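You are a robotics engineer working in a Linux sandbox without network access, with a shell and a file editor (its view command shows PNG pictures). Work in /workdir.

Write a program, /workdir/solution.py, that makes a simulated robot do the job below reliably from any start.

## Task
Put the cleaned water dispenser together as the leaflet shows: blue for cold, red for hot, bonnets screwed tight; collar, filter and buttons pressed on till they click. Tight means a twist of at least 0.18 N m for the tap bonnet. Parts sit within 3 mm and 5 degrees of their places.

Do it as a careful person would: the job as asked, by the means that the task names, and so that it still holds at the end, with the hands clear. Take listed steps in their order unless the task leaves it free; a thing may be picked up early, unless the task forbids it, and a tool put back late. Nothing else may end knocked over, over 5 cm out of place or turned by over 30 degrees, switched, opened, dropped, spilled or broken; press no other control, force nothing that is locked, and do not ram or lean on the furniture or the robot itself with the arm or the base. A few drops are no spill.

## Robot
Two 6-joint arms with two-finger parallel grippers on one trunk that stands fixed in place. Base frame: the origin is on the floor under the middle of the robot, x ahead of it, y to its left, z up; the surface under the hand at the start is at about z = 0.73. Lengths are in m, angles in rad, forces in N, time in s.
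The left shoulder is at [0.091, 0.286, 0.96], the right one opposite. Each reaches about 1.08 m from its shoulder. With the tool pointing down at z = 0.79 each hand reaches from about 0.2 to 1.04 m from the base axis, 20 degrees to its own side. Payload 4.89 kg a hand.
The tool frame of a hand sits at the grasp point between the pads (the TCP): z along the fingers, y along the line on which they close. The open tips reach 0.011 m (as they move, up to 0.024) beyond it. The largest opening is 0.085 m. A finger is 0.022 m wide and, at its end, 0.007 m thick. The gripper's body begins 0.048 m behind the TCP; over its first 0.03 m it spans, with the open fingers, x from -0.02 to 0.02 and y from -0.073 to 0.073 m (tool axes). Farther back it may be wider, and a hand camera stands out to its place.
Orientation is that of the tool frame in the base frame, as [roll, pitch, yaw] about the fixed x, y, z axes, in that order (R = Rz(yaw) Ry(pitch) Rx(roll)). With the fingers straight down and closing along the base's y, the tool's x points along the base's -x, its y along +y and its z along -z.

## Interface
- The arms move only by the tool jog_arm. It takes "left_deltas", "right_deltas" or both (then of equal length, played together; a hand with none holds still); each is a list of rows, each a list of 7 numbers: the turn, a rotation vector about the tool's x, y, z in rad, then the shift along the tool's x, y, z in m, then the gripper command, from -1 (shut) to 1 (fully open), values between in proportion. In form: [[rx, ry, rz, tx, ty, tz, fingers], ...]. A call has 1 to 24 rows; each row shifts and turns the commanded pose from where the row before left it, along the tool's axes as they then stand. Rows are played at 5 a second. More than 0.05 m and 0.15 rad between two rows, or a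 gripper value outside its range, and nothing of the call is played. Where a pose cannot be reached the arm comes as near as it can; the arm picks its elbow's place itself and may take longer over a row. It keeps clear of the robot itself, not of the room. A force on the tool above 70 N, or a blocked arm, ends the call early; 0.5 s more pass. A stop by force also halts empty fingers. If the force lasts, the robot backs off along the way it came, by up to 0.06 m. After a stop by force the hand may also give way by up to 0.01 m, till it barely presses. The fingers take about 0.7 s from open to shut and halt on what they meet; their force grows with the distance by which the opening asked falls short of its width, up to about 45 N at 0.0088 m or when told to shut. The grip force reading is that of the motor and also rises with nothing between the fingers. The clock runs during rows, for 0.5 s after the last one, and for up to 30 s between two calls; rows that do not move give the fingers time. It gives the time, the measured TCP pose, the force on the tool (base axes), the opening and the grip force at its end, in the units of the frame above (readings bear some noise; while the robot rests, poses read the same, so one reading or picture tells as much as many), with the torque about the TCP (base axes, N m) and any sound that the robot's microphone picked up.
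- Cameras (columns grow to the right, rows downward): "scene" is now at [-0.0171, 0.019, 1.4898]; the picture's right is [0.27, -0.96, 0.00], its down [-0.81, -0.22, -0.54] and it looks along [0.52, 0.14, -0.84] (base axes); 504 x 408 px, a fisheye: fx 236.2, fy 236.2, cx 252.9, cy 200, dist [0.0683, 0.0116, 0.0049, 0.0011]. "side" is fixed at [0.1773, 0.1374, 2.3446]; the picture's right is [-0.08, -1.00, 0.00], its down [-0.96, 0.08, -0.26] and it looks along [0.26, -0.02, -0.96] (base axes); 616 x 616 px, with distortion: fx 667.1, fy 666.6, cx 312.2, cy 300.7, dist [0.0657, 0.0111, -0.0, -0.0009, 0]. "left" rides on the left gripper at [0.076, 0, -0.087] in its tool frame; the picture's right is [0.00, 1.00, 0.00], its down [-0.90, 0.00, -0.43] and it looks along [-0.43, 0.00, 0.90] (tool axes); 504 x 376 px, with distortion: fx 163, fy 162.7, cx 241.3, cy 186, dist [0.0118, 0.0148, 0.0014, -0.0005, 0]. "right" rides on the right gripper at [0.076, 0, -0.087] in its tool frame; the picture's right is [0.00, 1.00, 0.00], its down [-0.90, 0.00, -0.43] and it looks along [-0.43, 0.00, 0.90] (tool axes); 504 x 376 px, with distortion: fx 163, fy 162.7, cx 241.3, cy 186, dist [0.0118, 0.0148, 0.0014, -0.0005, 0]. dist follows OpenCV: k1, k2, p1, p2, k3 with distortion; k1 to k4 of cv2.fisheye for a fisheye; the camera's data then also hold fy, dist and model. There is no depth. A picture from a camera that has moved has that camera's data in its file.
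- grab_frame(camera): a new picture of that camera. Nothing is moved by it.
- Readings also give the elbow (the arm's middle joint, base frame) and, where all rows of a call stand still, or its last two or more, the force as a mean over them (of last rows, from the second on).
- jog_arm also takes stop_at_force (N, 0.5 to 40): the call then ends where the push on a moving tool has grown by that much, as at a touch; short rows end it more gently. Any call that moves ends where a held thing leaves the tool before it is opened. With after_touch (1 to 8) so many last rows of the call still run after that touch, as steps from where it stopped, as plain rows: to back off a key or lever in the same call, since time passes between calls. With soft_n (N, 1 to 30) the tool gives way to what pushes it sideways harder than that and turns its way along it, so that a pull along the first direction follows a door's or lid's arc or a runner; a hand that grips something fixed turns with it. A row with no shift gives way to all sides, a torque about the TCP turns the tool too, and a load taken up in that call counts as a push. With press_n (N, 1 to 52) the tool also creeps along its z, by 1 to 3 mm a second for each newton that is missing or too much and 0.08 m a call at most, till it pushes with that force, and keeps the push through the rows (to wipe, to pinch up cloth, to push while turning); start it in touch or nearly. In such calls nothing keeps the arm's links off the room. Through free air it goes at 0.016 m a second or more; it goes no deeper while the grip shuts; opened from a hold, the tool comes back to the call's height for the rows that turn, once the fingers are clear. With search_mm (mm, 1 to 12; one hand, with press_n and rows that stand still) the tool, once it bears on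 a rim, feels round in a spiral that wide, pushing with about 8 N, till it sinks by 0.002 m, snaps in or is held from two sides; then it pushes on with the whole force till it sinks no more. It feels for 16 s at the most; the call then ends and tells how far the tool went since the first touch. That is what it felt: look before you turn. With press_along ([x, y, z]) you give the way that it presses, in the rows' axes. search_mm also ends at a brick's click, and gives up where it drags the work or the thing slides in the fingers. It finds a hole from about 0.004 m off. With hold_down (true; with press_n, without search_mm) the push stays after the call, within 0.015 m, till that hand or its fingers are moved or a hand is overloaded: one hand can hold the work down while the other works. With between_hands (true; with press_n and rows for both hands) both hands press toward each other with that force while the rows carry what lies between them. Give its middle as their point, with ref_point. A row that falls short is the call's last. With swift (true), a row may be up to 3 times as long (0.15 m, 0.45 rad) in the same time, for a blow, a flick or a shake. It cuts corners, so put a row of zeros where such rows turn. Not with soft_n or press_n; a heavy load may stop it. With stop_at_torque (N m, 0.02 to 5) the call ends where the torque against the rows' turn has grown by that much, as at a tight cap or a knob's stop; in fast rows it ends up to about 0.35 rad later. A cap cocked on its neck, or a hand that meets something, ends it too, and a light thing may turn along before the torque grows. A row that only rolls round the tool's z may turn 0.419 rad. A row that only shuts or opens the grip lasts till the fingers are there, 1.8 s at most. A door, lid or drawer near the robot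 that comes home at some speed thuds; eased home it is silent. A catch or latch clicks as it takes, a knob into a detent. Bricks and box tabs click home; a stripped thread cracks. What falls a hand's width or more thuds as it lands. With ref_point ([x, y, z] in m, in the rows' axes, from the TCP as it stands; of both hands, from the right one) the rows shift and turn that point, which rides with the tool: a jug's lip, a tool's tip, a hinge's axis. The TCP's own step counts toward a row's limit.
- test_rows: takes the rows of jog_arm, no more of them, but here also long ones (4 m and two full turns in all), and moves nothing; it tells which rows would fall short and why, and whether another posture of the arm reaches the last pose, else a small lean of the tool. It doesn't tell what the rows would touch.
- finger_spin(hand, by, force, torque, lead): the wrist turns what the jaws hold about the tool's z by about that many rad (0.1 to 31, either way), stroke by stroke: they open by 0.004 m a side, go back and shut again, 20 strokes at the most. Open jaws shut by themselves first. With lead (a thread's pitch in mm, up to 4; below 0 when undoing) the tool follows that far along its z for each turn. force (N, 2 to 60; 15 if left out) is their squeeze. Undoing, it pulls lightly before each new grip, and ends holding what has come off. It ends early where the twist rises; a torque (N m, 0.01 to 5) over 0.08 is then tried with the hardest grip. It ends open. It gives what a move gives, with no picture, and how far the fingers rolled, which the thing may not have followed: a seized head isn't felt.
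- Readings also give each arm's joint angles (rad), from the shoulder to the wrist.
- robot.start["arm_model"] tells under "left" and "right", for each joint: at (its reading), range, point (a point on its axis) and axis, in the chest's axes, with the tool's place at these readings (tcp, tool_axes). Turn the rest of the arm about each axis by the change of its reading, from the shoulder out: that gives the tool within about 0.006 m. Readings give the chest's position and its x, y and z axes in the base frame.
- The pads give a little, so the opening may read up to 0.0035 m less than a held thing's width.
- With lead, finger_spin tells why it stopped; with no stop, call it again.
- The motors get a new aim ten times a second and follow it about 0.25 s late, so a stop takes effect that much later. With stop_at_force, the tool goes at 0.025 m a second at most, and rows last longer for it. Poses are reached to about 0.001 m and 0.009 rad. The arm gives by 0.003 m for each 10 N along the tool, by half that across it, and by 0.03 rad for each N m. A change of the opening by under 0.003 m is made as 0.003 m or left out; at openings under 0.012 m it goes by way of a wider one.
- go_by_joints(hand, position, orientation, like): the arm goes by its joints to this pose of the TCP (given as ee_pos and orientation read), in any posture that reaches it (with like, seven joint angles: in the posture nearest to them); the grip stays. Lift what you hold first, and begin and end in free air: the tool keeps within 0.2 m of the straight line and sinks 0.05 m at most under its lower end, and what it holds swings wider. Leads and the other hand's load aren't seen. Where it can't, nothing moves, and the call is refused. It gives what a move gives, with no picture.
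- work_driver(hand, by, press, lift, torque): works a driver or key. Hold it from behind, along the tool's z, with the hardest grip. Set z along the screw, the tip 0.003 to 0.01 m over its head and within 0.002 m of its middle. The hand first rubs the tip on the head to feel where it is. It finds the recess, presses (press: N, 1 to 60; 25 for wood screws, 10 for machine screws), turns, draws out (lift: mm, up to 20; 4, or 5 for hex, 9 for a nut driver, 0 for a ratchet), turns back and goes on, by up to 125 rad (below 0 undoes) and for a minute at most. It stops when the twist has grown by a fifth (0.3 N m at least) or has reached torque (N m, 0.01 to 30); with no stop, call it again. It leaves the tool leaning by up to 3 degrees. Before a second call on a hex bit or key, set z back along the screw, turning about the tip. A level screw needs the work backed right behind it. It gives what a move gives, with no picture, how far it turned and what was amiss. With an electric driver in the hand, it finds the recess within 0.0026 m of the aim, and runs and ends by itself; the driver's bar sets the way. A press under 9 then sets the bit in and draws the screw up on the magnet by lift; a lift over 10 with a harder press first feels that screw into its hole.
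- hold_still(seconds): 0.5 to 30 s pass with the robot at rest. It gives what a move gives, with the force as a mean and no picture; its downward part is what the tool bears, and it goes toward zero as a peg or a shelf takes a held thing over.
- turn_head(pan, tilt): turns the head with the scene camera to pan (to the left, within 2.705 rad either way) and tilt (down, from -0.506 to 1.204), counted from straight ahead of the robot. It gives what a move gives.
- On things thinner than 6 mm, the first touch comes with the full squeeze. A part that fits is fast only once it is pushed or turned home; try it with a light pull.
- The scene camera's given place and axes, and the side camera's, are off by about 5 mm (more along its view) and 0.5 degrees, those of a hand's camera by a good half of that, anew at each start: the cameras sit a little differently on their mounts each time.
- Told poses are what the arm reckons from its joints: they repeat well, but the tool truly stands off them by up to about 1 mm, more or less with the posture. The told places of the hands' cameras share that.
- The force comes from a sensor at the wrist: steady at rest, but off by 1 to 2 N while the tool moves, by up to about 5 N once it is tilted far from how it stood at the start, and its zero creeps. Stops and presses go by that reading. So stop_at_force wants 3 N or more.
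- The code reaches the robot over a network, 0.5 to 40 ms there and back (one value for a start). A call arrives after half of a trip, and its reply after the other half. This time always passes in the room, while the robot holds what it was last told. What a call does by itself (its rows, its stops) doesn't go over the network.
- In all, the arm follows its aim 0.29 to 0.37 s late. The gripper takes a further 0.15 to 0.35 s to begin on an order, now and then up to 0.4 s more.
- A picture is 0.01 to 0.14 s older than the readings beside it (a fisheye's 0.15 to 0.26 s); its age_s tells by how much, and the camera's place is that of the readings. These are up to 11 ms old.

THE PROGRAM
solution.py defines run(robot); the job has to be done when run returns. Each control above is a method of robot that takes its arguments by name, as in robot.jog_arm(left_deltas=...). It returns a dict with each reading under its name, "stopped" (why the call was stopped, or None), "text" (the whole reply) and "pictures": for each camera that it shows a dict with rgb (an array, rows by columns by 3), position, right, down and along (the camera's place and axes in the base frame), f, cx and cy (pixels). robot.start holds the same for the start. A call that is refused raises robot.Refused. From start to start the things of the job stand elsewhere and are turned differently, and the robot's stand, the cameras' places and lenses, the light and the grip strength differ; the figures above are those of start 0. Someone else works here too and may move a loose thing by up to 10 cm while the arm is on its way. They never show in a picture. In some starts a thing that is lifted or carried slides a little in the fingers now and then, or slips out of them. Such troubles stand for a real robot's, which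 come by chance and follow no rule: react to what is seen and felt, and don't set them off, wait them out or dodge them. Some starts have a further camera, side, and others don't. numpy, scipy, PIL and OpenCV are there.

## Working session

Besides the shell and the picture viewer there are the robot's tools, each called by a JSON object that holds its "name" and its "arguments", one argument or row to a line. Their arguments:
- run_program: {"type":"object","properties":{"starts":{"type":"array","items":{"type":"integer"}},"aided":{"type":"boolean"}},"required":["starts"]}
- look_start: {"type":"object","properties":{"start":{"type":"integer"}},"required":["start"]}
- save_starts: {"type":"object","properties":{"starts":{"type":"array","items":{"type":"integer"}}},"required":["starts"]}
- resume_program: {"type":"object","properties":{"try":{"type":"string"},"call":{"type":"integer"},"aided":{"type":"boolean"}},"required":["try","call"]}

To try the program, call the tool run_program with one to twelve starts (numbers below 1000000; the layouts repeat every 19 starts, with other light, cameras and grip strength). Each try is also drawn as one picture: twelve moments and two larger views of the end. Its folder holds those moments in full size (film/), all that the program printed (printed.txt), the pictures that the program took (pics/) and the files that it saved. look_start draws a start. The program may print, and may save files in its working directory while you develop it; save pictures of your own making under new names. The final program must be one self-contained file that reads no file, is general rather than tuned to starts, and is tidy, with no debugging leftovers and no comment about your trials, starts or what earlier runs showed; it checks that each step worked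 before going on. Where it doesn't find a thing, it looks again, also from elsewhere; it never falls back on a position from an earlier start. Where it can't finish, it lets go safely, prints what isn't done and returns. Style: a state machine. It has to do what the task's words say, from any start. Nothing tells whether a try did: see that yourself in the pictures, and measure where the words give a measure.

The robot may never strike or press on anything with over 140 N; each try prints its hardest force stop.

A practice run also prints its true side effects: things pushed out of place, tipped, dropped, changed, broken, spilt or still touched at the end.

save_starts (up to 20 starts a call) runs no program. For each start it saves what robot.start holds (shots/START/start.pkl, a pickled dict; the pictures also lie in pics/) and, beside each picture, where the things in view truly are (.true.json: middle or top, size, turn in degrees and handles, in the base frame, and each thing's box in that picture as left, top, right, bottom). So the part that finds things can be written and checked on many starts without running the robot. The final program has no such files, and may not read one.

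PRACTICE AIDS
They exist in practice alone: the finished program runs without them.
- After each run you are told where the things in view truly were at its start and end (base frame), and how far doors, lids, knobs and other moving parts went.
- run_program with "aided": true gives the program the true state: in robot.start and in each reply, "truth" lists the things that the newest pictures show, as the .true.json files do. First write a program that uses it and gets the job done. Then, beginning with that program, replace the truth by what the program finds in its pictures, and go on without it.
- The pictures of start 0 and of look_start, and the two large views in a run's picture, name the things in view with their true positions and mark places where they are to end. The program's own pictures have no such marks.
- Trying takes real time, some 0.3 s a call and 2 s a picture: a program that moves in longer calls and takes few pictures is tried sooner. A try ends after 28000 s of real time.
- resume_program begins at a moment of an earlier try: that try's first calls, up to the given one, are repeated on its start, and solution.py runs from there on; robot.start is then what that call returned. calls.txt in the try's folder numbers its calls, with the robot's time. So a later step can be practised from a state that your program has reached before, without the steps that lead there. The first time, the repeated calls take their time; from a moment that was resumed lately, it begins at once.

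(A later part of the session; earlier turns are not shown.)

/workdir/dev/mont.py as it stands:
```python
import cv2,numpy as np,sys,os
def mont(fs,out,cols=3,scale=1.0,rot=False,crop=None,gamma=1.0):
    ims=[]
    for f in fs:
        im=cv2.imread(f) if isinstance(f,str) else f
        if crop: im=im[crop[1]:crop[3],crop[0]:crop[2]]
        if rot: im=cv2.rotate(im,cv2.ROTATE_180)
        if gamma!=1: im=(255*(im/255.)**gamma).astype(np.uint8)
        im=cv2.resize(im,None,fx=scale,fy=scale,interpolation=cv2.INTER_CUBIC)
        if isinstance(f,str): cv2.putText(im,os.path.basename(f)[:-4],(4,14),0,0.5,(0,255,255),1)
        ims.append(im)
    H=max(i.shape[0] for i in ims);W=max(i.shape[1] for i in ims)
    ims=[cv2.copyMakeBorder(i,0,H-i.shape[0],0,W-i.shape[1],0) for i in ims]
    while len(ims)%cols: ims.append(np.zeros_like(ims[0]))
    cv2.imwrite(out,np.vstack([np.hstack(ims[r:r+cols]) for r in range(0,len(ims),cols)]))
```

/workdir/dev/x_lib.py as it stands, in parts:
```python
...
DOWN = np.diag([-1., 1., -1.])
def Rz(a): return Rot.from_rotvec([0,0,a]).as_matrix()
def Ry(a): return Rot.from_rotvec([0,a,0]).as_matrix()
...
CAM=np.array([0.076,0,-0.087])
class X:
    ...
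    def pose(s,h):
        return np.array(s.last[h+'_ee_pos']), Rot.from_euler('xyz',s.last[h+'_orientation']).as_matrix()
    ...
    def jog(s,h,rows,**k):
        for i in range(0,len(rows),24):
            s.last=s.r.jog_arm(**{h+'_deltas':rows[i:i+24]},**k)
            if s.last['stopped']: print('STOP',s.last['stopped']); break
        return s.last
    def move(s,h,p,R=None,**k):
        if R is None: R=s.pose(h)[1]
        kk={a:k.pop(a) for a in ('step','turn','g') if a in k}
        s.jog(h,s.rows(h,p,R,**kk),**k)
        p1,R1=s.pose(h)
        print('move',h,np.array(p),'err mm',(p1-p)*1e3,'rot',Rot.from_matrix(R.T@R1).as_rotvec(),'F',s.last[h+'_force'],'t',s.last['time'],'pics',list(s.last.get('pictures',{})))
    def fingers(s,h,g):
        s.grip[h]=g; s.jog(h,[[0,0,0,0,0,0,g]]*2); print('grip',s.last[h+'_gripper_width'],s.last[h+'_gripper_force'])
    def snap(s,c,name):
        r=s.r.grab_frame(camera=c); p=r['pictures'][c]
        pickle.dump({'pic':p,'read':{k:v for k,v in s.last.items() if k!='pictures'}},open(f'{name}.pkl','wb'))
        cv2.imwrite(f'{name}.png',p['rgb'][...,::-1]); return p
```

```bash
cd /workdir/dev; python3 -c "
import pickle,numpy as np,glob,os
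from scipy.spatial.transform import Rotation as Rot
np.set_printoptions(precision=4,suppress=True,linewidth=200)
fs=sorted(glob.glob('../runs/004_start0/*.pkl'),key=lambda f:pickle.load(open(f,'rb'))['read']['time'])
for f in fs[::2]:
    q=pickle.load(open(f,'rb')); p=q['pic']; d=q['read']
    h='left' if np.linalg.norm(p['position']-d['left_ee_pos'])<0.13 else 'right'
    R=Rot.from_euler('xyz',d[h+'_orientation']).as_matrix(); t=np.array(d[h+'_ee_pos'])
    print(os.path.basename(f)[:10].ljust(10),h[0],R.T@(p['position']-t),R.T@p['along'],R.T@p['right'],p['age_s'])
import json
for s in [0,19,38,57,4,23,42,61,1000,1001]:
    th={}
    for c in ['side','scene','left','right']:
        if not os.path.exists(f'../shots/{s}/pics/000_{c}.true.json'): continue
        for t in json.load(open(f'../shots/{s}/pics/000_{c}.true.json'))['things']:
            th[(t['name'],tuple(t['centre']))]=t
    d=pickle.load(open(f'../shots/{s}/start.pkl','rb'))
    print('START',s,s%19,d['left_ee_pos'],d['right_ee_pos'],d['head pan, tilt'], list(d['pictures']),d['pictures']['left']['f'])
    print('   '+'; '.join(f\"{t['name'].split()[-1]} {t['centre'][0]},{t['centre'][1]}\" for k,t in sorted(th.items())))
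"

```

```text
leaf_0_0.p l [ 0.077   0.0006 -0.0866] [-0.4319 -0.0007  0.9019] [-0.0004  1.      0.0005] 0.073
leaf_0_2.p l [ 0.0771  0.0003 -0.0866] [-0.4314  0.0001  0.9022] [ 0.      1.     -0.0002] 0.079
leaf_1_0.p l [ 0.077   0.0002 -0.0871] [-0.4311  0.0003  0.9024] [ 0.0001  1.0001 -0.0004] 0.075
leaf_1_2.p l [ 0.0771  0.0007 -0.0869] [-0.4311 -0.0007  0.9023] [-0.0009  1.      0.0003] 0.081
leaf_2_0.p l [ 0.0769  0.0006 -0.0869] [-0.4325  0.0001  0.9016] [-0.0011  1.     -0.0006] 0.097
leaf_2_2.p l [ 0.0772  0.0004 -0.0871] [-0.4323  0.0007  0.9017] [-0.001   1.     -0.0013] 0.092
baffle_a.p l [ 0.0769  0.0006 -0.0861] [-0.433   0.0008  0.9014] [ 0.0003  1.     -0.0008] 0.074
spring_a.p l [ 0.0769  0.0002 -0.0864] [-0.4329  0.0012  0.9014] [-0.0004  1.     -0.0015] 0.073
valve_a.pk l [ 0.077   0.0003 -0.0865] [-0.4324  0.0012  0.9018] [ 0.0005  1.     -0.0011] 0.087
pan_a.pkl  l [ 0.0769  0.0004 -0.0864] [-0.4315  0.0008  0.9022] [-0.0007  1.     -0.0012] 0.08
top_a.pkl  r [ 0.0758 -0.001  -0.0858] [-0.4319  0.0009  0.9019] [-0.0001  1.     -0.0011] 0.066
top_c.pkl  r [ 0.076  -0.0009 -0.0862] [-0.432  -0.0007  0.9019] [-0.0014  1.      0.0002] 0.073
tap_b.pkl  r [ 0.0759 -0.001  -0.0861] [-0.4326  0.0002  0.9016] [-0.0013  1.     -0.0008] 0.077
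tap_d.pkl  r [ 0.0761 -0.0005 -0.086 ] [-0.4319 -0.0015  0.9019] [-0.0018  1.      0.0008] 0.083
tap_f.pkl  r [ 0.0773 -0.0006 -0.0866] [-0.4317 -0.002   0.902 ] [0.0002 1.     0.0023] 0.078
valve2_b.p r [ 0.0767 -0.0012 -0.0859] [-0.4332 -0.0009  0.9013] [-0.0007  1.      0.0007] 0.076
bonnet_b.p r [ 0.0757 -0.0012 -0.086 ] [-0.4315  0.0005  0.9022] [-0.0004  1.     -0.0008] 0.076
filter_b.p r [ 0.0761 -0.0011 -0.0863] [-0.4315 -0.0009  0.9021] [-0.0008  1.      0.0006] 0.085
collar_b.p r [ 0.0762 -0.0009 -0.0859] [-0.4313 -0.0017  0.9022] [-0.001   1.      0.0014] 0.061
grille_b.p r [ 0.0764 -0.0009 -0.0861] [-0.4316 -0.0013  0.902 ] [-0.0011  1.      0.0009] 0.07
button2_b. r [ 0.0766 -0.0013 -0.0858] [-0.4326  0.0003  0.9016] [ 0.0001  1.     -0.0004] 0.072
START 0 0 [0.6439, 0.4187, 1.0644] [0.5476, -0.1187, 1.0651] [0.271, 1.0] ['scene', 'right', 'left', 'side'] 163.0
   filter 0.676,-0.083; collar 0.637,-0.22; dispenser 0.57,0.1; grille 0.54,-0.372; pan 0.427,0.364; leaflet 0.902,0.471; baffle 0.589,0.503; bonnet 0.561,-0.059; bonnet 0.784,-0.002; button 0.47,-0.174; button 0.673,0.274; spring 0.615,0.375; spring 0.688,0.382; valve 0.462,-0.051; valve 0.48,0.249
START 19 0 [0.5866, 0.3751, 1.1121] [0.5469, -0.1235, 1.1428] [0.072, 0.894] ['scene', 'right', 'left', 'side'] 163.0
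   filter 0.676,-0.083; collar 0.637,-0.22; dispenser 0.57,0.1; grille 0.54,-0.372; pan 0.427,0.364; leaflet 0.902,0.471; baffle 0.589,0.503; bonnet 0.561,-0.059; bonnet 0.784,-0.002; button 0.47,-0.174; button 0.673,0.274; spring 0.615,0.375; spring 0.688,0.382; valve 0.462,-0.051; valve 0.48,0.249
START 38 0 [0.5394, 0.2729, 1.1616] [0.5936, -0.2139, 1.0876] [0.117, 0.927] ['scene', 'right', 'left', 'side'] 163.0
   filter 0.676,-0.083; collar 0.637,-0.22; dispenser 0.57,0.1; grille 0.54,-0.372; pan 0.427,0.364; baffle 0.589,0.503; bonnet 0.561,-0.059; bonnet 0.784,-0.002; button 0.47,-0.174; button 0.673,0.274; spring 0.615,0.375; spring 0.688,0.382; valve 0.462,-0.051; valve 0.48,0.249
START 57 0 [0.513, 0.2251, 1.1178] [0.5952, -0.2226, 1.09] [0.049, 0.883] ['scene', 'right', 'left', 'side'] 163.0
   filter 0.676,-0.083; collar 0.637,-0.22; dispenser 0.57,0.1; grille 0.54,-0.372; pan 0.427,0.364; baffle 0.589,0.503; bonnet 0.561,-0.059; bonnet 0.784,-0.002; button 0.47,-0.174; button 0.673,0.274; spring 0.615,0.375; spring 0.688,0.382; valve 0.462,-0.051; valve 0.48,0.249
START 4 4 [0.5252, 0.3397, 1.1495] [0.5491, -0.1126, 1.1042] [0.227, 0.77] ['scene', 'right', 'left', 'side'] 163.0
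   filter 1.008,0.142; collar 0.663,0.491; dispenser 0.83,0.1; grille 0.922,0.292; pan 0.834,-0.331; leaflet 0.484,-0.243; baffle 0.774,-0.162; bonnet 0.709,0.241; bonnet 0.745,0.31; button 0.543,0.285; button 0.948,-0.028; spring 0.637,0.004; spring 0.995,-0.044; valve 0.889,0.44; valve 0.912,-0.16
START 23 4 [0.5056, 0.2416, 1.1554] [0.6419, -0.2267, 1.1015] [0.023, 0.827] ['scene', 'right', 'left', 'side'] 163.0
   filter 1.008,0.142; collar 0.663,0.491; grille 0.922,0.292; pan 0.833,-0.332; leaflet 0.484,-0.243; baffle 0.774,-0.162; bonnet 0.71,0.241; bonnet 0.745,0.31; button 0.543,0.285; button 0.948,-0.028; spring 0.637,0.004; spring 0.995,-0.044; valve 0.889,0.439; valve 0.912,-0.16
START 42 4 [0.6632, 0.306, 1.07] [0.5363, -0.1651, 1.1664] [0.398, 0.576] ['scene', 'right', 'left', 'side'] 163.0
   filter 1.008,0.142; collar 0.663,0.491; dispenser 0.83,0.1; grille 0.922,0.292; pan 0.834,-0.331; leaflet 0.484,-0.243; baffle 0.774,-0.162; bonnet 0.709,0.241; bonnet 0.745,0.31; button 0.543,0.285; button 0.948,-0.028; spring 0.637,0.004; spring 0.995,-0.044; valve 0.889,0.44; valve 0.912,-0.16
START 61 4 [0.4979, 0.2574, 1.0574] [0.5424, -0.1401, 1.1156] [0.208, 0.81] ['scene', 'right', 'left', 'side'] 163.0
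   filter 1.008,0.142; collar 0.663,0.491; dispenser 0.83,0.1; grille 0.922,0.292; pan 0.834,-0.331; leaflet 0.484,-0.243; wipes 0.45,0.58; baffle 0.774,-0.162; bonnet 0.709,0.241; bonnet 0.745,0.31; button 0.543,0.285; button 0.948,-0.028; spring 0.637,0.004; spring 0.995,-0.044; valve 0.889,0.44; valve 0.912,-0.16
START 1000 12 [0.5384, 0.1563, 1.081] [0.5039, -0.2454, 1.162] [-0.068, 0.86] ['scene', 'right', 'left', 'side'] 163.0
   filter 0.511,-0.301; collar 0.822,-0.473; dispenser 0.67,-0.05; grille 0.639,-0.335; pan 0.766,0.145; baffle 0.705,0.339; bonnet 0.539,-0.225; bonnet 0.749,-0.197; button 0.494,0.089; button 0.578,0.154; spring 0.484,0.235; spring 0.67,0.165; valve 0.622,0.109; valve 0.649,-0.221
START 1001 13 [0.5028, 0.2481, 1.1391] [0.5627, -0.2092, 1.1512] [0.106, 0.785] ['scene', 'right', 'left', 'side'] 163.0
   filter 0.602,0.134; collar 0.623,0.368; dispenser 0.78,0.05; grille 0.845,0.388; pan 0.807,-0.155; leaflet 0.488,-0.239; baffle 0.81,-0.297; bonnet 0.92,0.253; bonnet 0.965,0.086; button 0.797,0.267; button 0.921,-0.221; spring 0.713,-0.294; spring 0.925,-0.299; valve 0.581,0.006; valve 0.719,0.245
```

```bash
cd /workdir; cat dev/x_lib.py > solution.py; cat >> solution.py <<'EOF'
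def look(x,h,target,dist,pitch,yaw,name,off=0.0):
    R=Rz(np.radians(yaw))@Ry(-np.radians(pitch))@DOWN
    a=np.radians(25.5-off)
    ray=R@np.array([-np.sin(a),0,np.cos(a)])
    cam=np.array(target)-ray*dist
    x.move(h,cam-R@CAM,R); x.last=x.r.hold_still(seconds=0.5); x.snap(h,name)
def run(robot):
    x=X(robot); h='right'
    print(robot.start['truth'])
    x.move('left',[0.45,0.5,1.15],DOWN)
    def show(tag):
        p,R=x.pose(h); print(tag,x.last['time'],p*1e3,Rot.from_matrix(DOWN.T@R).as_rotvec(),x.last[h+'_force'],x.last[h+'_joint angles'])
    x.move(h,[0.55,-0.2,1.0],DOWN); show('arrive')
    for i in range(3):
        x.last=robot.hold_still(seconds=0.5); show('hold')
    for i in range(3):
        x.jog(h,[[0,0,0,0,0,0,1]]); show('zero row')
    for i in range(6):
        x.jog(h,[[0,0,0,0.0003,0,0,1]]); show('0.3mm x')
    for i in range(4):
        x.jog(h,[[0,0,0,0,0,0.001,1]]); show('1mm z')
    for i in range(4):
        x.jog(h,[[0,0,0,0,0,0.02*(-1)**i,1]]); show('20mm z')
    for i in range(4):
        x.move(h,[0.55,-0.2,1.0],DOWN); show('correct')
    print(robot.test_rows(right_deltas=[[0,0,0,-0.5,0,0,1]]))
    print(robot.test_rows(right_deltas=[[0,0,0,-0.1,0,0,1]]))
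    x.move(h,[0.55,-0.1,1.1],DOWN)
    k=0
    for yaw in (0,-60,-120,0,60,120):
        look(x,h,[0.57,0.1,0.945],0.2,0,yaw,f'cal_{k}',off=12); k+=1
        look(x,h,[0.57,0.1,0.945],0.2,-20,yaw,f'cal_{k}',off=0); k+=1
    x.move(h,[0.55,0.1,1.1],DOWN)
    x.move(h,[0.42,0.1,1.05],DOWN)
    for yaw in (-45,0,45):
        look(x,h,[0.47,0.1,0.87],0.2,0,yaw,f'cal_{k}',off=0); k+=1
        look(x,h,[0.47,0.1,0.87],0.2,25,yaw,f'cal_{k}',off=0); k+=1
    x.move(h,[0.38,0.1,1.0],DOWN)
    for yaw in (-30,0,30):
        look(x,h,[0.46,0.1,0.76],0.2,20,yaw,f'cal_{k}',off=15); k+=1
    x.move(h,[0.38,0.1,1.05],DOWN)
    x.move(h,[0.60,0.1,1.05],DOWN)
    x.move(h,[0.62,0.1,0.975],DOWN)
    for g in (1,0.5,0,-0.3,-0.6,-1):
        x.fingers(h,g); x.last=robot.hold_still(seconds=1); print(g,x.last['right_gripper_width'],x.last['right_gripper_force']); x.snap(h,f'fing_{g}')
    x.move(h,[0.60,0.1,1.1],DOWN)
    x.move(h,[0.60,-0.2,1.1],DOWN)
EOF
```

```text
(no output)
```

{"name": "run_program", "arguments": {
  "starts": [0],
  "aided": true
}}

```text
start 0: the program ran to its end; ended at 126 s after 118 calls; force stops 1, the hardest at 70 N; side effects: none; picture: runs/006_start0/film.png
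truly, at the start (base frame, m): tank baffle middle [0.589, 0.503, 0.756], turned -92.0 degrees; tap valve middle [0.462, -0.051, 0.759], turned -124.0 degrees; tap spring middle [0.688, 0.382, 0.742], turned 71.0 degrees; tap valve middle [0.48, 0.249, 0.759], turned 142.0 degrees; tap spring middle [0.615, 0.375, 0.742], turned 70.0 degrees; drip pan middle [0.427, 0.364, 0.742], turned -94.0 degrees; drip grille middle [0.54, -0.372, 0.741], turned 39.0 degrees; bottle collar middle [0.637, -0.22, 0.758], turned -178.0 degrees; air filter middle [0.676, -0.083, 0.743], turned -122.0 degrees; tap bonnet middle [0.784, -0.002, 0.74], turned 23.0 degrees; tap button middle [0.673, 0.274, 0.738], turned 87.0 degrees; tap bonnet middle [0.561, -0.059, 0.74], turned -161.0 degrees; tap button middle [0.47, -0.174, 0.738], turned -146.0 degrees; desk water dispenser middle [0.57, 0.1, 0.837], turned -90.0 degrees; leaflet middle [0.902, 0.471, 0.863], turned -94.0 degrees
truly, at the end (base frame, m): tank baffle middle [0.589, 0.503, 0.756], turned -92.0 degrees; tap valve middle [0.462, -0.051, 0.759], turned -124.0 degrees; tap spring middle [0.688, 0.382, 0.742], turned 71.0 degrees; tap valve middle [0.48, 0.249, 0.759], turned 142.0 degrees; tap spring middle [0.615, 0.375, 0.742], turned 70.0 degrees; drip pan middle [0.427, 0.364, 0.742], turned -94.0 degrees; drip grille middle [0.54, -0.372, 0.741], turned 39.0 degrees; bottle collar middle [0.637, -0.22, 0.758], turned -178.0 degrees; air filter middle [0.676, -0.083, 0.743], turned -122.0 degrees; tap bonnet middle [0.784, -0.002, 0.74], turned 23.0 degrees; tap button middle [0.673, 0.274, 0.738], turned 87.0 degrees; tap bonnet middle [0.561, -0.059, 0.74], turned -161.0 degrees; tap button middle [0.47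, -0.174, 0.738], turned -146.0 degrees; desk water dispenser middle [0.58, 0.087, 0.837], turned -83.0 degrees
03 ] F [0.0, -0.1, -0.4] t 63.6 pics []
move right [0.55 0.1  1.1 ] err mm [ 0.4 -0.5 -0.3] rot [ 0.0016  0.003  -0.0036] F [-0.1, -0.2, -0.3] t 68.9 pics []
move right [0.42 0.1  1.05] err mm [-0.8  1.  -0.8] rot [-0.0004 -0.005   0.0046] F [-0.1, -0.1, -0.2] t 70.4 pics []
move right [0.4629 0.1071 0.9635] err mm [ 0.6433  0.2567 -0.0171] rot [-0.0006  0.003  -0.0038] F [0.2, -0.2, 0.0] t 72.5 pics []
move right [0.4356 0.1344 0.9505] err mm [-0.2796  0.3796  1.2141] rot [ 0.0008  0.0053 -0.0016] F [0.4, -0.4, -0.4] t 75.1 pics []
move right [0.4599 0.1    0.9635] err mm [ 0.0022 -0.5     0.1829] rot [-0.0006 -0.002   0.0036] F [0.0, 0.3, 0.0] t 78.5 pics []
move right [0.4213 0.1    0.9505] err mm [ 0.0777 -0.6    -0.4859] rot [ 0.0049 -0.0007 -0.0014] F [0.1, 0.1, -0.3] t 81.1 pics []
move right [0.4629 0.0929 0.9635] err mm [-1.0567  0.4433  0.4829] rot [ 0.0006 -0.     -0.0032] F [-0.1, 0.0, 0.0] t 84.5 pics []
move right [0.4356 0.0656 0.9505] err mm [ 0.1204 -0.2796  0.3141] rot [-0.002  -0.0057  0.0034] F [0.6, -0.2, 0.0] t 87.0 pics []
move right [0.38 0.1  1.  ] err mm [-0.4 -0.3 -0.2] rot [-0.0006  0.     -0.0004] F [0.2, -0.5, -0.3] t 90.3 pics []
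move right [0.4597 0.1002 0.8766] err mm [-9.9096 16.4324 21.4339] rot [-0.069   0.0076 -0.0177] F [-26.9, 33.0, 37.8] t 92.2 pics []
STOP stopped in row 5 (right hand): the force on the tool passed its limit at 70 N (the readings are from after the stop); the commanded pose is now the measured one
move right [0.4597 0.1    0.8766] err mm [-0.0647  5.5    20.3339] rot [0.029  0.0019 0.2435] F [-5.6, -2.0, 8.4] t 94.8 pics []
move right [0.4597 0.0998 0.8766] err mm [-3.7096 -0.9324  1.3339] rot [0.0307 0.0002 0.0085] F [-15.6, 7.4, 9.7] t 97.9 pics []
move right [0.38 0.1  1.05] err mm [ 8.1 -6.  -3.1] rot [-0.0105  0.0171 -0.0135] F [0.4, -0.4, -0.2] t 100.9 pics []
move right [0.6  0.1  1.05] err mm [-0.2  0.2 -1.1] rot [-0.0036  0.008  -0.0056] F [0.3, 0.2, -0.1] t 102.8 pics []
move right [0.62  0.1   0.975] err mm [0.  0.1 0.7] rot [ 0.0036 -0.002   0.0036] F [0.3, -0.6, 0.6] t 103.9 pics []
grip 0.0851 0.1
1 0.0851 0.1
grip 0.0644 0.0
0.5 0.0644 0.1
grip 0.0425 0.1
0 0.0425 0.1
grip 0.0304 0.1
-0.3 0.0304 0.2
grip 0.0173 0.0
-0.6 0.0173 0.0
grip 0.0 32.3
-1 0.0 32.4
move right [0.6 0.1 1.1] err mm [-0.7  0.4  0. ] rot [ 0.0036 -0.004   0.0036] F [0.7, -0.4, 0.1] t 123.5 pics []
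move right [ 0.6 -0.2  1.1] err mm [ 1.4  0.  -1.1] rot [-0.0106  0.005  -0.0066] F [-0.1, -0.2, 0.3] t 125.8 pics []
```

```bash
cd /workdir; cut -c1-420 runs/*5_start0/printed.txt runs/006_start0/printed.txt 2>/dev/null| head -60; ls runs
```

```text
[{'name': 'tank baffle', 'centre': [0.589, 0.503, 0.756], 'size': [0.1, 0.1, 0.052], 'yaw': -92.0, 'tilt': 0, 'foot_top_z': [0.73, 0.782]}, {'name': 'tap valve', 'centre': [0.462, -0.051, 0.759], 'size': [0.018, 0.018, 0.058], 'yaw': -124.0, 'tilt': 0, 'foot_top_z': [0.73, 0.788]}, {'name': 'tap spring', 'centre': [0.688, 0.382, 0.742], 'size': [0.014, 0.014, 0.024], 'yaw': 71.0, 'tilt': 0, 'foot_top_z': [0.73, 0.754
move left [0.45 0.5  1.15] err mm [-0.6 -0.9  0.1] rot [ 0.0016 -0.004   0.0006] F [0.6, 0.1, 0.2] t 1.9 pics []
move right [ 0.55 -0.2   1.  ] err mm [-0.1  0.  -0.3] rot [-0.0016  0.     -0.0016] F [0.0, 0.2, 0.0] t 3.2 pics []
arrive 3.2 [ 549.9 -200.   999.7] [-0.0016  0.     -0.0016] [0.0, 0.2, 0.0] [0.169, 0.126, 0.0, 1.81, 1.937, 1.569, 0.168]
hold 4.3 [ 549.9 -199.8  999.8] [-0.0006 -0.002  -0.0016] [0.1, -0.1, -0.1] [0.169, 0.126, 0.0, 1.81, 1.937, 1.571, 0.168]
hold 5.3 [ 549.9 -199.8  999.9] [-0.0006 -0.002  -0.0016] [0.3, 0.2, 0.0] [0.169, 0.126, 0.0, 1.81, 1.937, 1.571, 0.168]
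hold 6.3 [ 549.9 -199.8  999.9] [-0.0006 -0.002  -0.0016] [-0.1, 0.0, -0.1] [0.169, 0.126, 0.0, 1.81, 1.937, 1.571, 0.168]
zero row 7.2 [ 549.9 -199.8  999.9] [-0.0006 -0.002  -0.0016] [0.3, 0.2, 0.3] [0.169, 0.126, 0.0, 1.81, 1.937, 1.571, 0.168]
zero row 8.1 [ 549.9 -199.8  999.9] [-0.0006 -0.002  -0.0016] [0.1, 0.0, -0.1] [0.169, 0.126, 0.0, 1.81, 1.937, 1.571, 0.168]
zero row 9.0 [ 549.9 -199.8  999.9] [-0.0006 -0.002  -0.0016] [0.1, -0.2, 0.1] [0.169, 0.126, 0.0, 1.81, 1.937, 1.571, 0.168]
0.3mm x 9.9 [ 549.9 -199.8  999.9] [-0.0006 -0.002  -0.0016] [0.2, 0.1, -0.1] [0.169, 0.126, 0.0, 1.81, 1.937, 1.571, 0.168]
0.3mm x 10.8 [ 549.9 -199.8  999.9] [-0.0006 -0.002  -0.0016] [-0.2, 0.0, 0.2] [0.169, 0.126, 0.0, 1.81, 1.937, 1.571, 0.168]
0.3mm x 11.7 [ 549.9 -199.8  999.9] [-0.0006 -0.002  -0.0016] [0.2, 0.1, 0.0] [0.169, 0.126, 0.0, 1.81, 1.937, 1.571, 0.168]
0.3mm x 12.6 [ 548.8 -200.4  999.7] [-0.0006 -0.002  -0.0016] [-0.1, 0.0, 0.0] [0.169, 0.124, 0.0, 1.813, 1.937, 1.571, 0.168]
0.3mm x 13.5 [ 548.8 -200.4  999.8] [-0.0006 -0.002  -0.0016] [0.1, 0.1, 0.0] [0.169, 0.124, 0.0, 1.813, 1.937, 1.571, 0.168]
0.3mm x 14.4 [ 548.8 -200.4  999.7] [-0.0006 -0.002  -0.0016] [-0.1, 0.0, 0.0] [0.169, 0.124, 0.0, 1.813, 1.937, 1.571, 0.168]
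1mm z 15.3 [ 549.  -200.3  998.9] [-0.0006 -0.002  -0.0016] [0.0, -0.1, 0.2] [0.169, 0.124, 0.0, 1.815, 1.941, 1.571, 0.168]
1mm z 16.2 [ 548.8 -200.4  997.9] [-0.0006 -0.002  -0.0016] [0.3, -0.6, 0.1] [0.169, 0.126, 0.0, 1.817, 1.943, 1.571, 0.168]
1mm z 17.1 [ 548.7 -200.1  996.5] [-0.0006 -0.002  -0.0016] [0.3, 0.0, -0.3] [0.169, 0.126, 0.0, 1.819, 1.946, 1.571, 0.168]
1mm z 18.0 [ 548.7 -200.4  995.6] [-0.0006 -0.002  -0.0016] [0.0, -0.5, 0.1] [0.169, 0.127, 0.0, 1.82, 1.948, 1.571, 0.168]
20mm z 18.9 [ 548.  -200.5  976.5] [-0.0006 -0.002  -0.0016] [0.2, -0.1, 0.4] [0.169, 0.143, 0.0, 1.854, 1.998, 1.571, 0.168]
20mm z 19.9 [ 547.8 -200.5  995.5] [-0.0006 -0.002  -0.0016] [0.1, -0.4, -0.3] [0.169, 0.126, 0.0, 1.822, 1.95, 1.571, 0.168]
20mm z 20.8 [ 548.1 -200.5  976.5] [-0.0006 -0.002  -0.0016] [0.1, -0.4, 0.1] [0.169, 0.143, 0.0, 1.854, 1.998, 1.571, 0.168]
20mm z 21.6 [ 548.  -200.6  995.7] [-0.0006 -0.002  -0.0016] [0.1, -0.3, -0.4] [0.169, 0.126, 0.0, 1.822, 1.95, 1.571, 0.168]
move right [ 0.55 -0.2   1.  ] err mm [-0.2  0.2 -0.3] rot [-0.0006 -0.002  -0.0016] F [0.0, -0.3, -0.1] t 22.6 pics []
correct 22.6 [ 549.8 -199.8  999.7] [-0.0006 -0.002  -0.0016] [0.0, -0.3, -0.1] [0.169, 0.126, 0.0, 1.81, 1.937, 1.571, 0.168]
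move right [ 0.55 -0.2   1.  ] err mm [0.2 0.  0.7] rot [0.0016 0.004  0.0036] F [0.3, 0.1, -0.6] t 23.5 pics []
correct 23.5 [ 550.2 -200.  1000.7] [0.0016 0.004  0.0036] [0.3, 0.1, -0.6] [0.171, 0.129, 0.0, 1.803, 1.927, 1.571, 0.175]
move right [ 0.55 -0.2   1.  ] err mm [ 0.2  0.2 -0.4] rot [0.0006 0.004  0.0036] F [0.2, -0.3, -0.7] t 24.4 pics []
correct 24.4 [ 550.2 -199.8  999.6] [0.0006 0.004  0.0036] [0.2, -0.3, -0.7] [0.169, 0.129, 0.0, 1.805, 1.932, 1.571, 0.175]
move right [ 0.55 -0.2   1.  ] err mm [0.2 0.1 0.6] rot [-0.0016 -0.005  -0.0056] F [0.2, 0.0, -0.4] t 25.3 pics []
correct 25.3 [ 550.2 -199.9 1000.6] [-0.0016 -0.005  -0.0056] [0.2, 0.0, -0.4] [0.169, 0.124, 0.0, 1.81, 1.941, 1.571, 0.164]
{'stopped': None, 'text': 'right hand would fall short: row 1 (row 1: joint 3 at its end (1 is at the shoulder); short by 0.14 m and 0.0 rad; no clear posture reaches the last pose from here)', 'right hand would fall short': 'row 1 (row 1: joint 3 at its end (1 is at the shoulder); short by 0.14 m and 0.0 rad; no clear posture reaches the last pose from here)', 'truth': [{'name': 'tank baffle', 'centre': [0.589, 0.50
{'stopped': None, 'text': 'every row is in reach', 'every row is in reach': '', 'truth': [{'name': 'tank baffle', 'centre': [0.589, 0.503, 0.756], 'size': [0.1, 0.1, 0.052], 'yaw': -92.0, 'tilt': 0, 'foot_top_z': [0.73, 0.782]}, {'name': 'tap valve', 'centre': [0.462, -0.051, 0.759], 'size': [0.018, 0.018, 0.058], 'yaw': -124.0, 'tilt': 0, 'foot_top_z': [0.73, 0.788]}, {'name': 'tap spring', 'centre': [0.688, 0.382, 
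move right [ 0.55 -0.1   1.1 ] err mm [-0.5  0.4 -0.8] rot [0.0046 0.     0.0036] F [0.6, -0.4, -0.4] t 26.8 pics []
move right [0.5993 0.1    1.0525] err mm [-0.1109  0.2     0.926 ] rot [-0.0036  0.002  -0.0036] F [0.5, -0.6, 0.1] t 28.7 pics []
move right [0.5925 0.1    1.0363] err mm [-0.4917 -0.3     0.1675] rot [-0.0006  0.0019  0.0034] F [-0.1, -0.4, 0.2] t 31.1 pics []
move right [0.5847 0.0746 1.0525] err mm [ 0.1445  0.284  -0.074 ] rot [-0.0016 -0.003  -0.0016] F [0.4, 0.1, 0.5] t 34.8 pics []
move right [0.5812 0.0805 1.0363] err mm [ 0.6541 -0.0216  0.5675] rot [-0.0048 -0.0021  0.0032] F [0.5, -0.5, 0.7] t 37.2 pics []
move right [0.5553 0.0746 1.0525] err mm [ 0.4555 -0.416  -0.174 ] rot [-0.0006  0.     -0.0048] F [0.2, -0.2, -0.2] t 40.9 pics []
move right [0.5588 0.0805 1.0363] err mm [-0.5541  0.4784 -0.1325] rot [ 0.0015 -0.0051  0.0002] F [0.8, -0.7, 0.1] t 43.2 pics []
move right [0.5993 0.1    1.0525] err mm [-0.0109 -0.5     0.226 ] rot [-0.0036  0.001  -0.0016] F [-0.2, 0.0, -0.7] t 48.7 pics []
move right [0.5925 0.1    1.0363] err mm [-0.1917  0.2    -0.5325] rot [-0.0018 -0.0001  0.0034] F [0.4, -0.1, 0.2] t 51.4 pics []
move right [0.5847 0.1254 1.0525] err mm [-0.3555  0.216  -0.374 ] rot [-0.0016  0.     -0.0014] F [0.3, -0.6, 0.2] t 55.1 pics []
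move right [0.5812 0.1195 1.0363] err mm [-0.3459  0.5216 -0.1325] rot [ 0.0007 -0.0021 -0.0004] F [-0.2, 0.1, 0.0] t 57.5 pics []
move right [0.5553 0.1254 1.0525] err mm [ 0.2555 -0.584  -0.574 ] rot [ 0.0056  0.002  -0.0052] F [0.6, -0.1, -0.2] t 61.2 pics []
move right [0.5588 0.1195 1.0363] err mm [-0.1541  0.4216  0.4675] rot [-0.0035 -0.0001 -0.003 ] F [0.0, -0.1, -0.4] t 63.6 pics []
move right [0.55 0.1  1.1 ] err mm [ 0.4 -0.5 -0.3] rot [ 0.0016  0.003  -0.0036] F [-0.1, -0.2, -0.3] t 68.9 pics []
move right [0.42 0.1  1.05] err mm [-0.8  1.  -0.8] rot [-0.0004 -0.005   0.0046] F [-0.1, -0.1, -0.2] t 70.4 pics []
move right [0.4629 0.1071 0.9635] err mm [ 0.6433  0.2567 -0.0171] rot [-0.0006  0.003  -0.0038] F [0.2, -0.2, 0.0] t 72.5 pics []
move right [0.4356 0.1344 0.9505] err mm [-0.2796  0.3796  1.2141] rot [ 0.0008  0.0053 -0.0016] F [0.4, -0.4, -0.4] t 75.1 pics []
move right [0.4599 0.1    0.9635] err mm [ 0.0022 -0.5     0.1829] rot [-0.0006 -0.002   0.0036] F [0.0, 0.3, 0.0] t 78.5 pics []
move right [0.4213 0.1    0.9505] err mm [ 0.0777 -0.6    -0.4859] rot [ 0.0049 -0.0007 -0.0014] F [0.1, 0.1, -0.3] t 81.1 pics []
move right [0.4629 0.0929 0.9635] err mm [-1.0567  0.4433  0.4829] rot [ 0.0006 -0.     -0.0032] F [-0.1, 0.0, 0.0] t 84.5 pics []
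move right [0.4356 0.0656 0.9505] err mm [ 0.1204 -0.2796  0.3141] rot [-0.002  -0.0057  0.0034] F [0.6, -0.2, 0.0] t 87.0 pics []
move right [0.38 0.1  1.  ] err mm [-0.4 -0.3 -0.2] rot [-0.0006  0.     -0.0004] F [0.2, -0.5, -0.3] t 90.3 pics []
move right [0.4597 0.1002 0.8766] err mm [-9.9096 16.4324 21.4339] rot [-0.069   0.0076 -0.0177] F [-26.9, 33.0, 37.8] t 92.2 pics []
STOP stopped in row 5 (right hand): the force on the tool passed its limit at 70 N (the readings are from after the stop); the commanded pose is now the measured one
move right [0.4597 0.1    0.8766] err mm [-0.0647  5.5    20.3339] rot [0.029  0.0019 0.2435] F [-5.6, -2.0, 8.4] t 94.8 pics []
move right [0.4597 0.0998 0.8766] err mm [-3.7096 -0.9324  1.3339] rot [0.0307 0.0002 0.0085] F [-15.6, 7.4, 9.7] t 97.9 pics []
002_start1
003_start0
004_start0
006_start0
```

```bash
cd /workdir/dev; cat > vis0.py <<'EOF'
import numpy as np, cv2, pickle
from scipy.spatial.transform import Rotation as Rot
from scipy.optimize import least_squares
from scipy.ndimage import map_coordinates
from mont import mont
np.set_printoptions(precision=4, suppress=True, linewidth=180)
class V:
    def __init__(s,f):
        q=pickle.load(open(f,'rb')); p=q['pic']; s.read=q['read']; s.rgb=p['rgb']; s.p=p
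        s.R0=Rot.from_matrix(np.array([p['right'],p['down'],p['along']]).T).as_matrix(); s.t0=np.array(p['position']); s.set(np.zeros(6))
        s.img=s.rgb.astype(np.float32)
    def set(s,m):
        s.R=s.R0@Rot.from_rotvec(m[3:]).as_matrix(); s.t=s.t0+s.R0@m[:3]
    def proj(s,P):
        c=(np.asarray(P)-s.t)@s.R; x=c[...,0]/c[...,2]; y=c[...,1]/c[...,2]; k1,k2,p1,p2,k3=s.p['dist']
        r=x*x+y*y; g=1+r*(k1+r*(k2+r*k3))
        return np.stack([s.p['f']*(x*g+2*p1*x*y+p2*(r+2*x*x))+s.p['cx'], s.p['fy']*(y*g+p1*(r+2*y*y)+2*p2*x*y)+s.p['cy']],-1)
    def ray(s,uv):
        K=np.array([[s.p['f'],0,s.p['cx']],[0,s.p['fy'],s.p['cy']],[0,0,1]])
        n=cv2.undistortPoints(np.array(uv,float).reshape(-1,1,2),K,s.p['dist']).reshape(-1,2)
        return np.c_[n,np.ones(len(n))]@s.R.T
    def plane(s,o,a,b,ra,rb,res=0.0005,grid=0.01):
        A=np.arange(ra[0],ra[1],res);B=np.arange(rb[0],rb[1],res)
        P=np.array(o)+A[None,:,None]*np.array(a)+B[:,None,None]*np.array(b)
        uv=s.proj(P).astype(np.float32); im=cv2.remap(s.rgb[...,::-1].copy(),uv[...,0],uv[...,1],cv2.INTER_CUBIC)
        if grid:
            ov=im.copy()
            for k in range(int(np.ceil(ra[0]/grid)),int(ra[1]/grid)+1):
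                x=int(round((k*grid-ra[0])/res)); cv2.line(ov,(x,0),(x,im.shape[0]),(0,255,255) if k%5==0 else (0,160,0),1)
                if k%2==0: cv2.putText(im,str(int(round(k*grid*1000))),(x+1,10),0,0.35,(255,0,255),1)
            for k in range(int(np.ceil(rb[0]/grid)),int(rb[1]/grid)+1):
                y=int(round((k*grid-rb[0])/res)); cv2.line(ov,(0,y),(im.shape[1],y),(0,255,255) if k%5==0 else (0,160,0),1)
                if k%2==0: cv2.putText(im,str(int(round(k*grid*1000))),(1,y-1),0,0.35,(255,0,255),1)
            im=cv2.addWeighted(im,0.75,ov,0.25,0)
        return im
EOF
python3 -c "
from vis0 import *
d='../runs/006_start0/'
mont([d+f'cal_{k}.png' for k in range(18)]+[d+f'fing_{g}.png' for g in (1,0.5,0,-0.3,-0.6,-1)],'../tmp/a.png',4,1)
"
```

```text
(no output)
```

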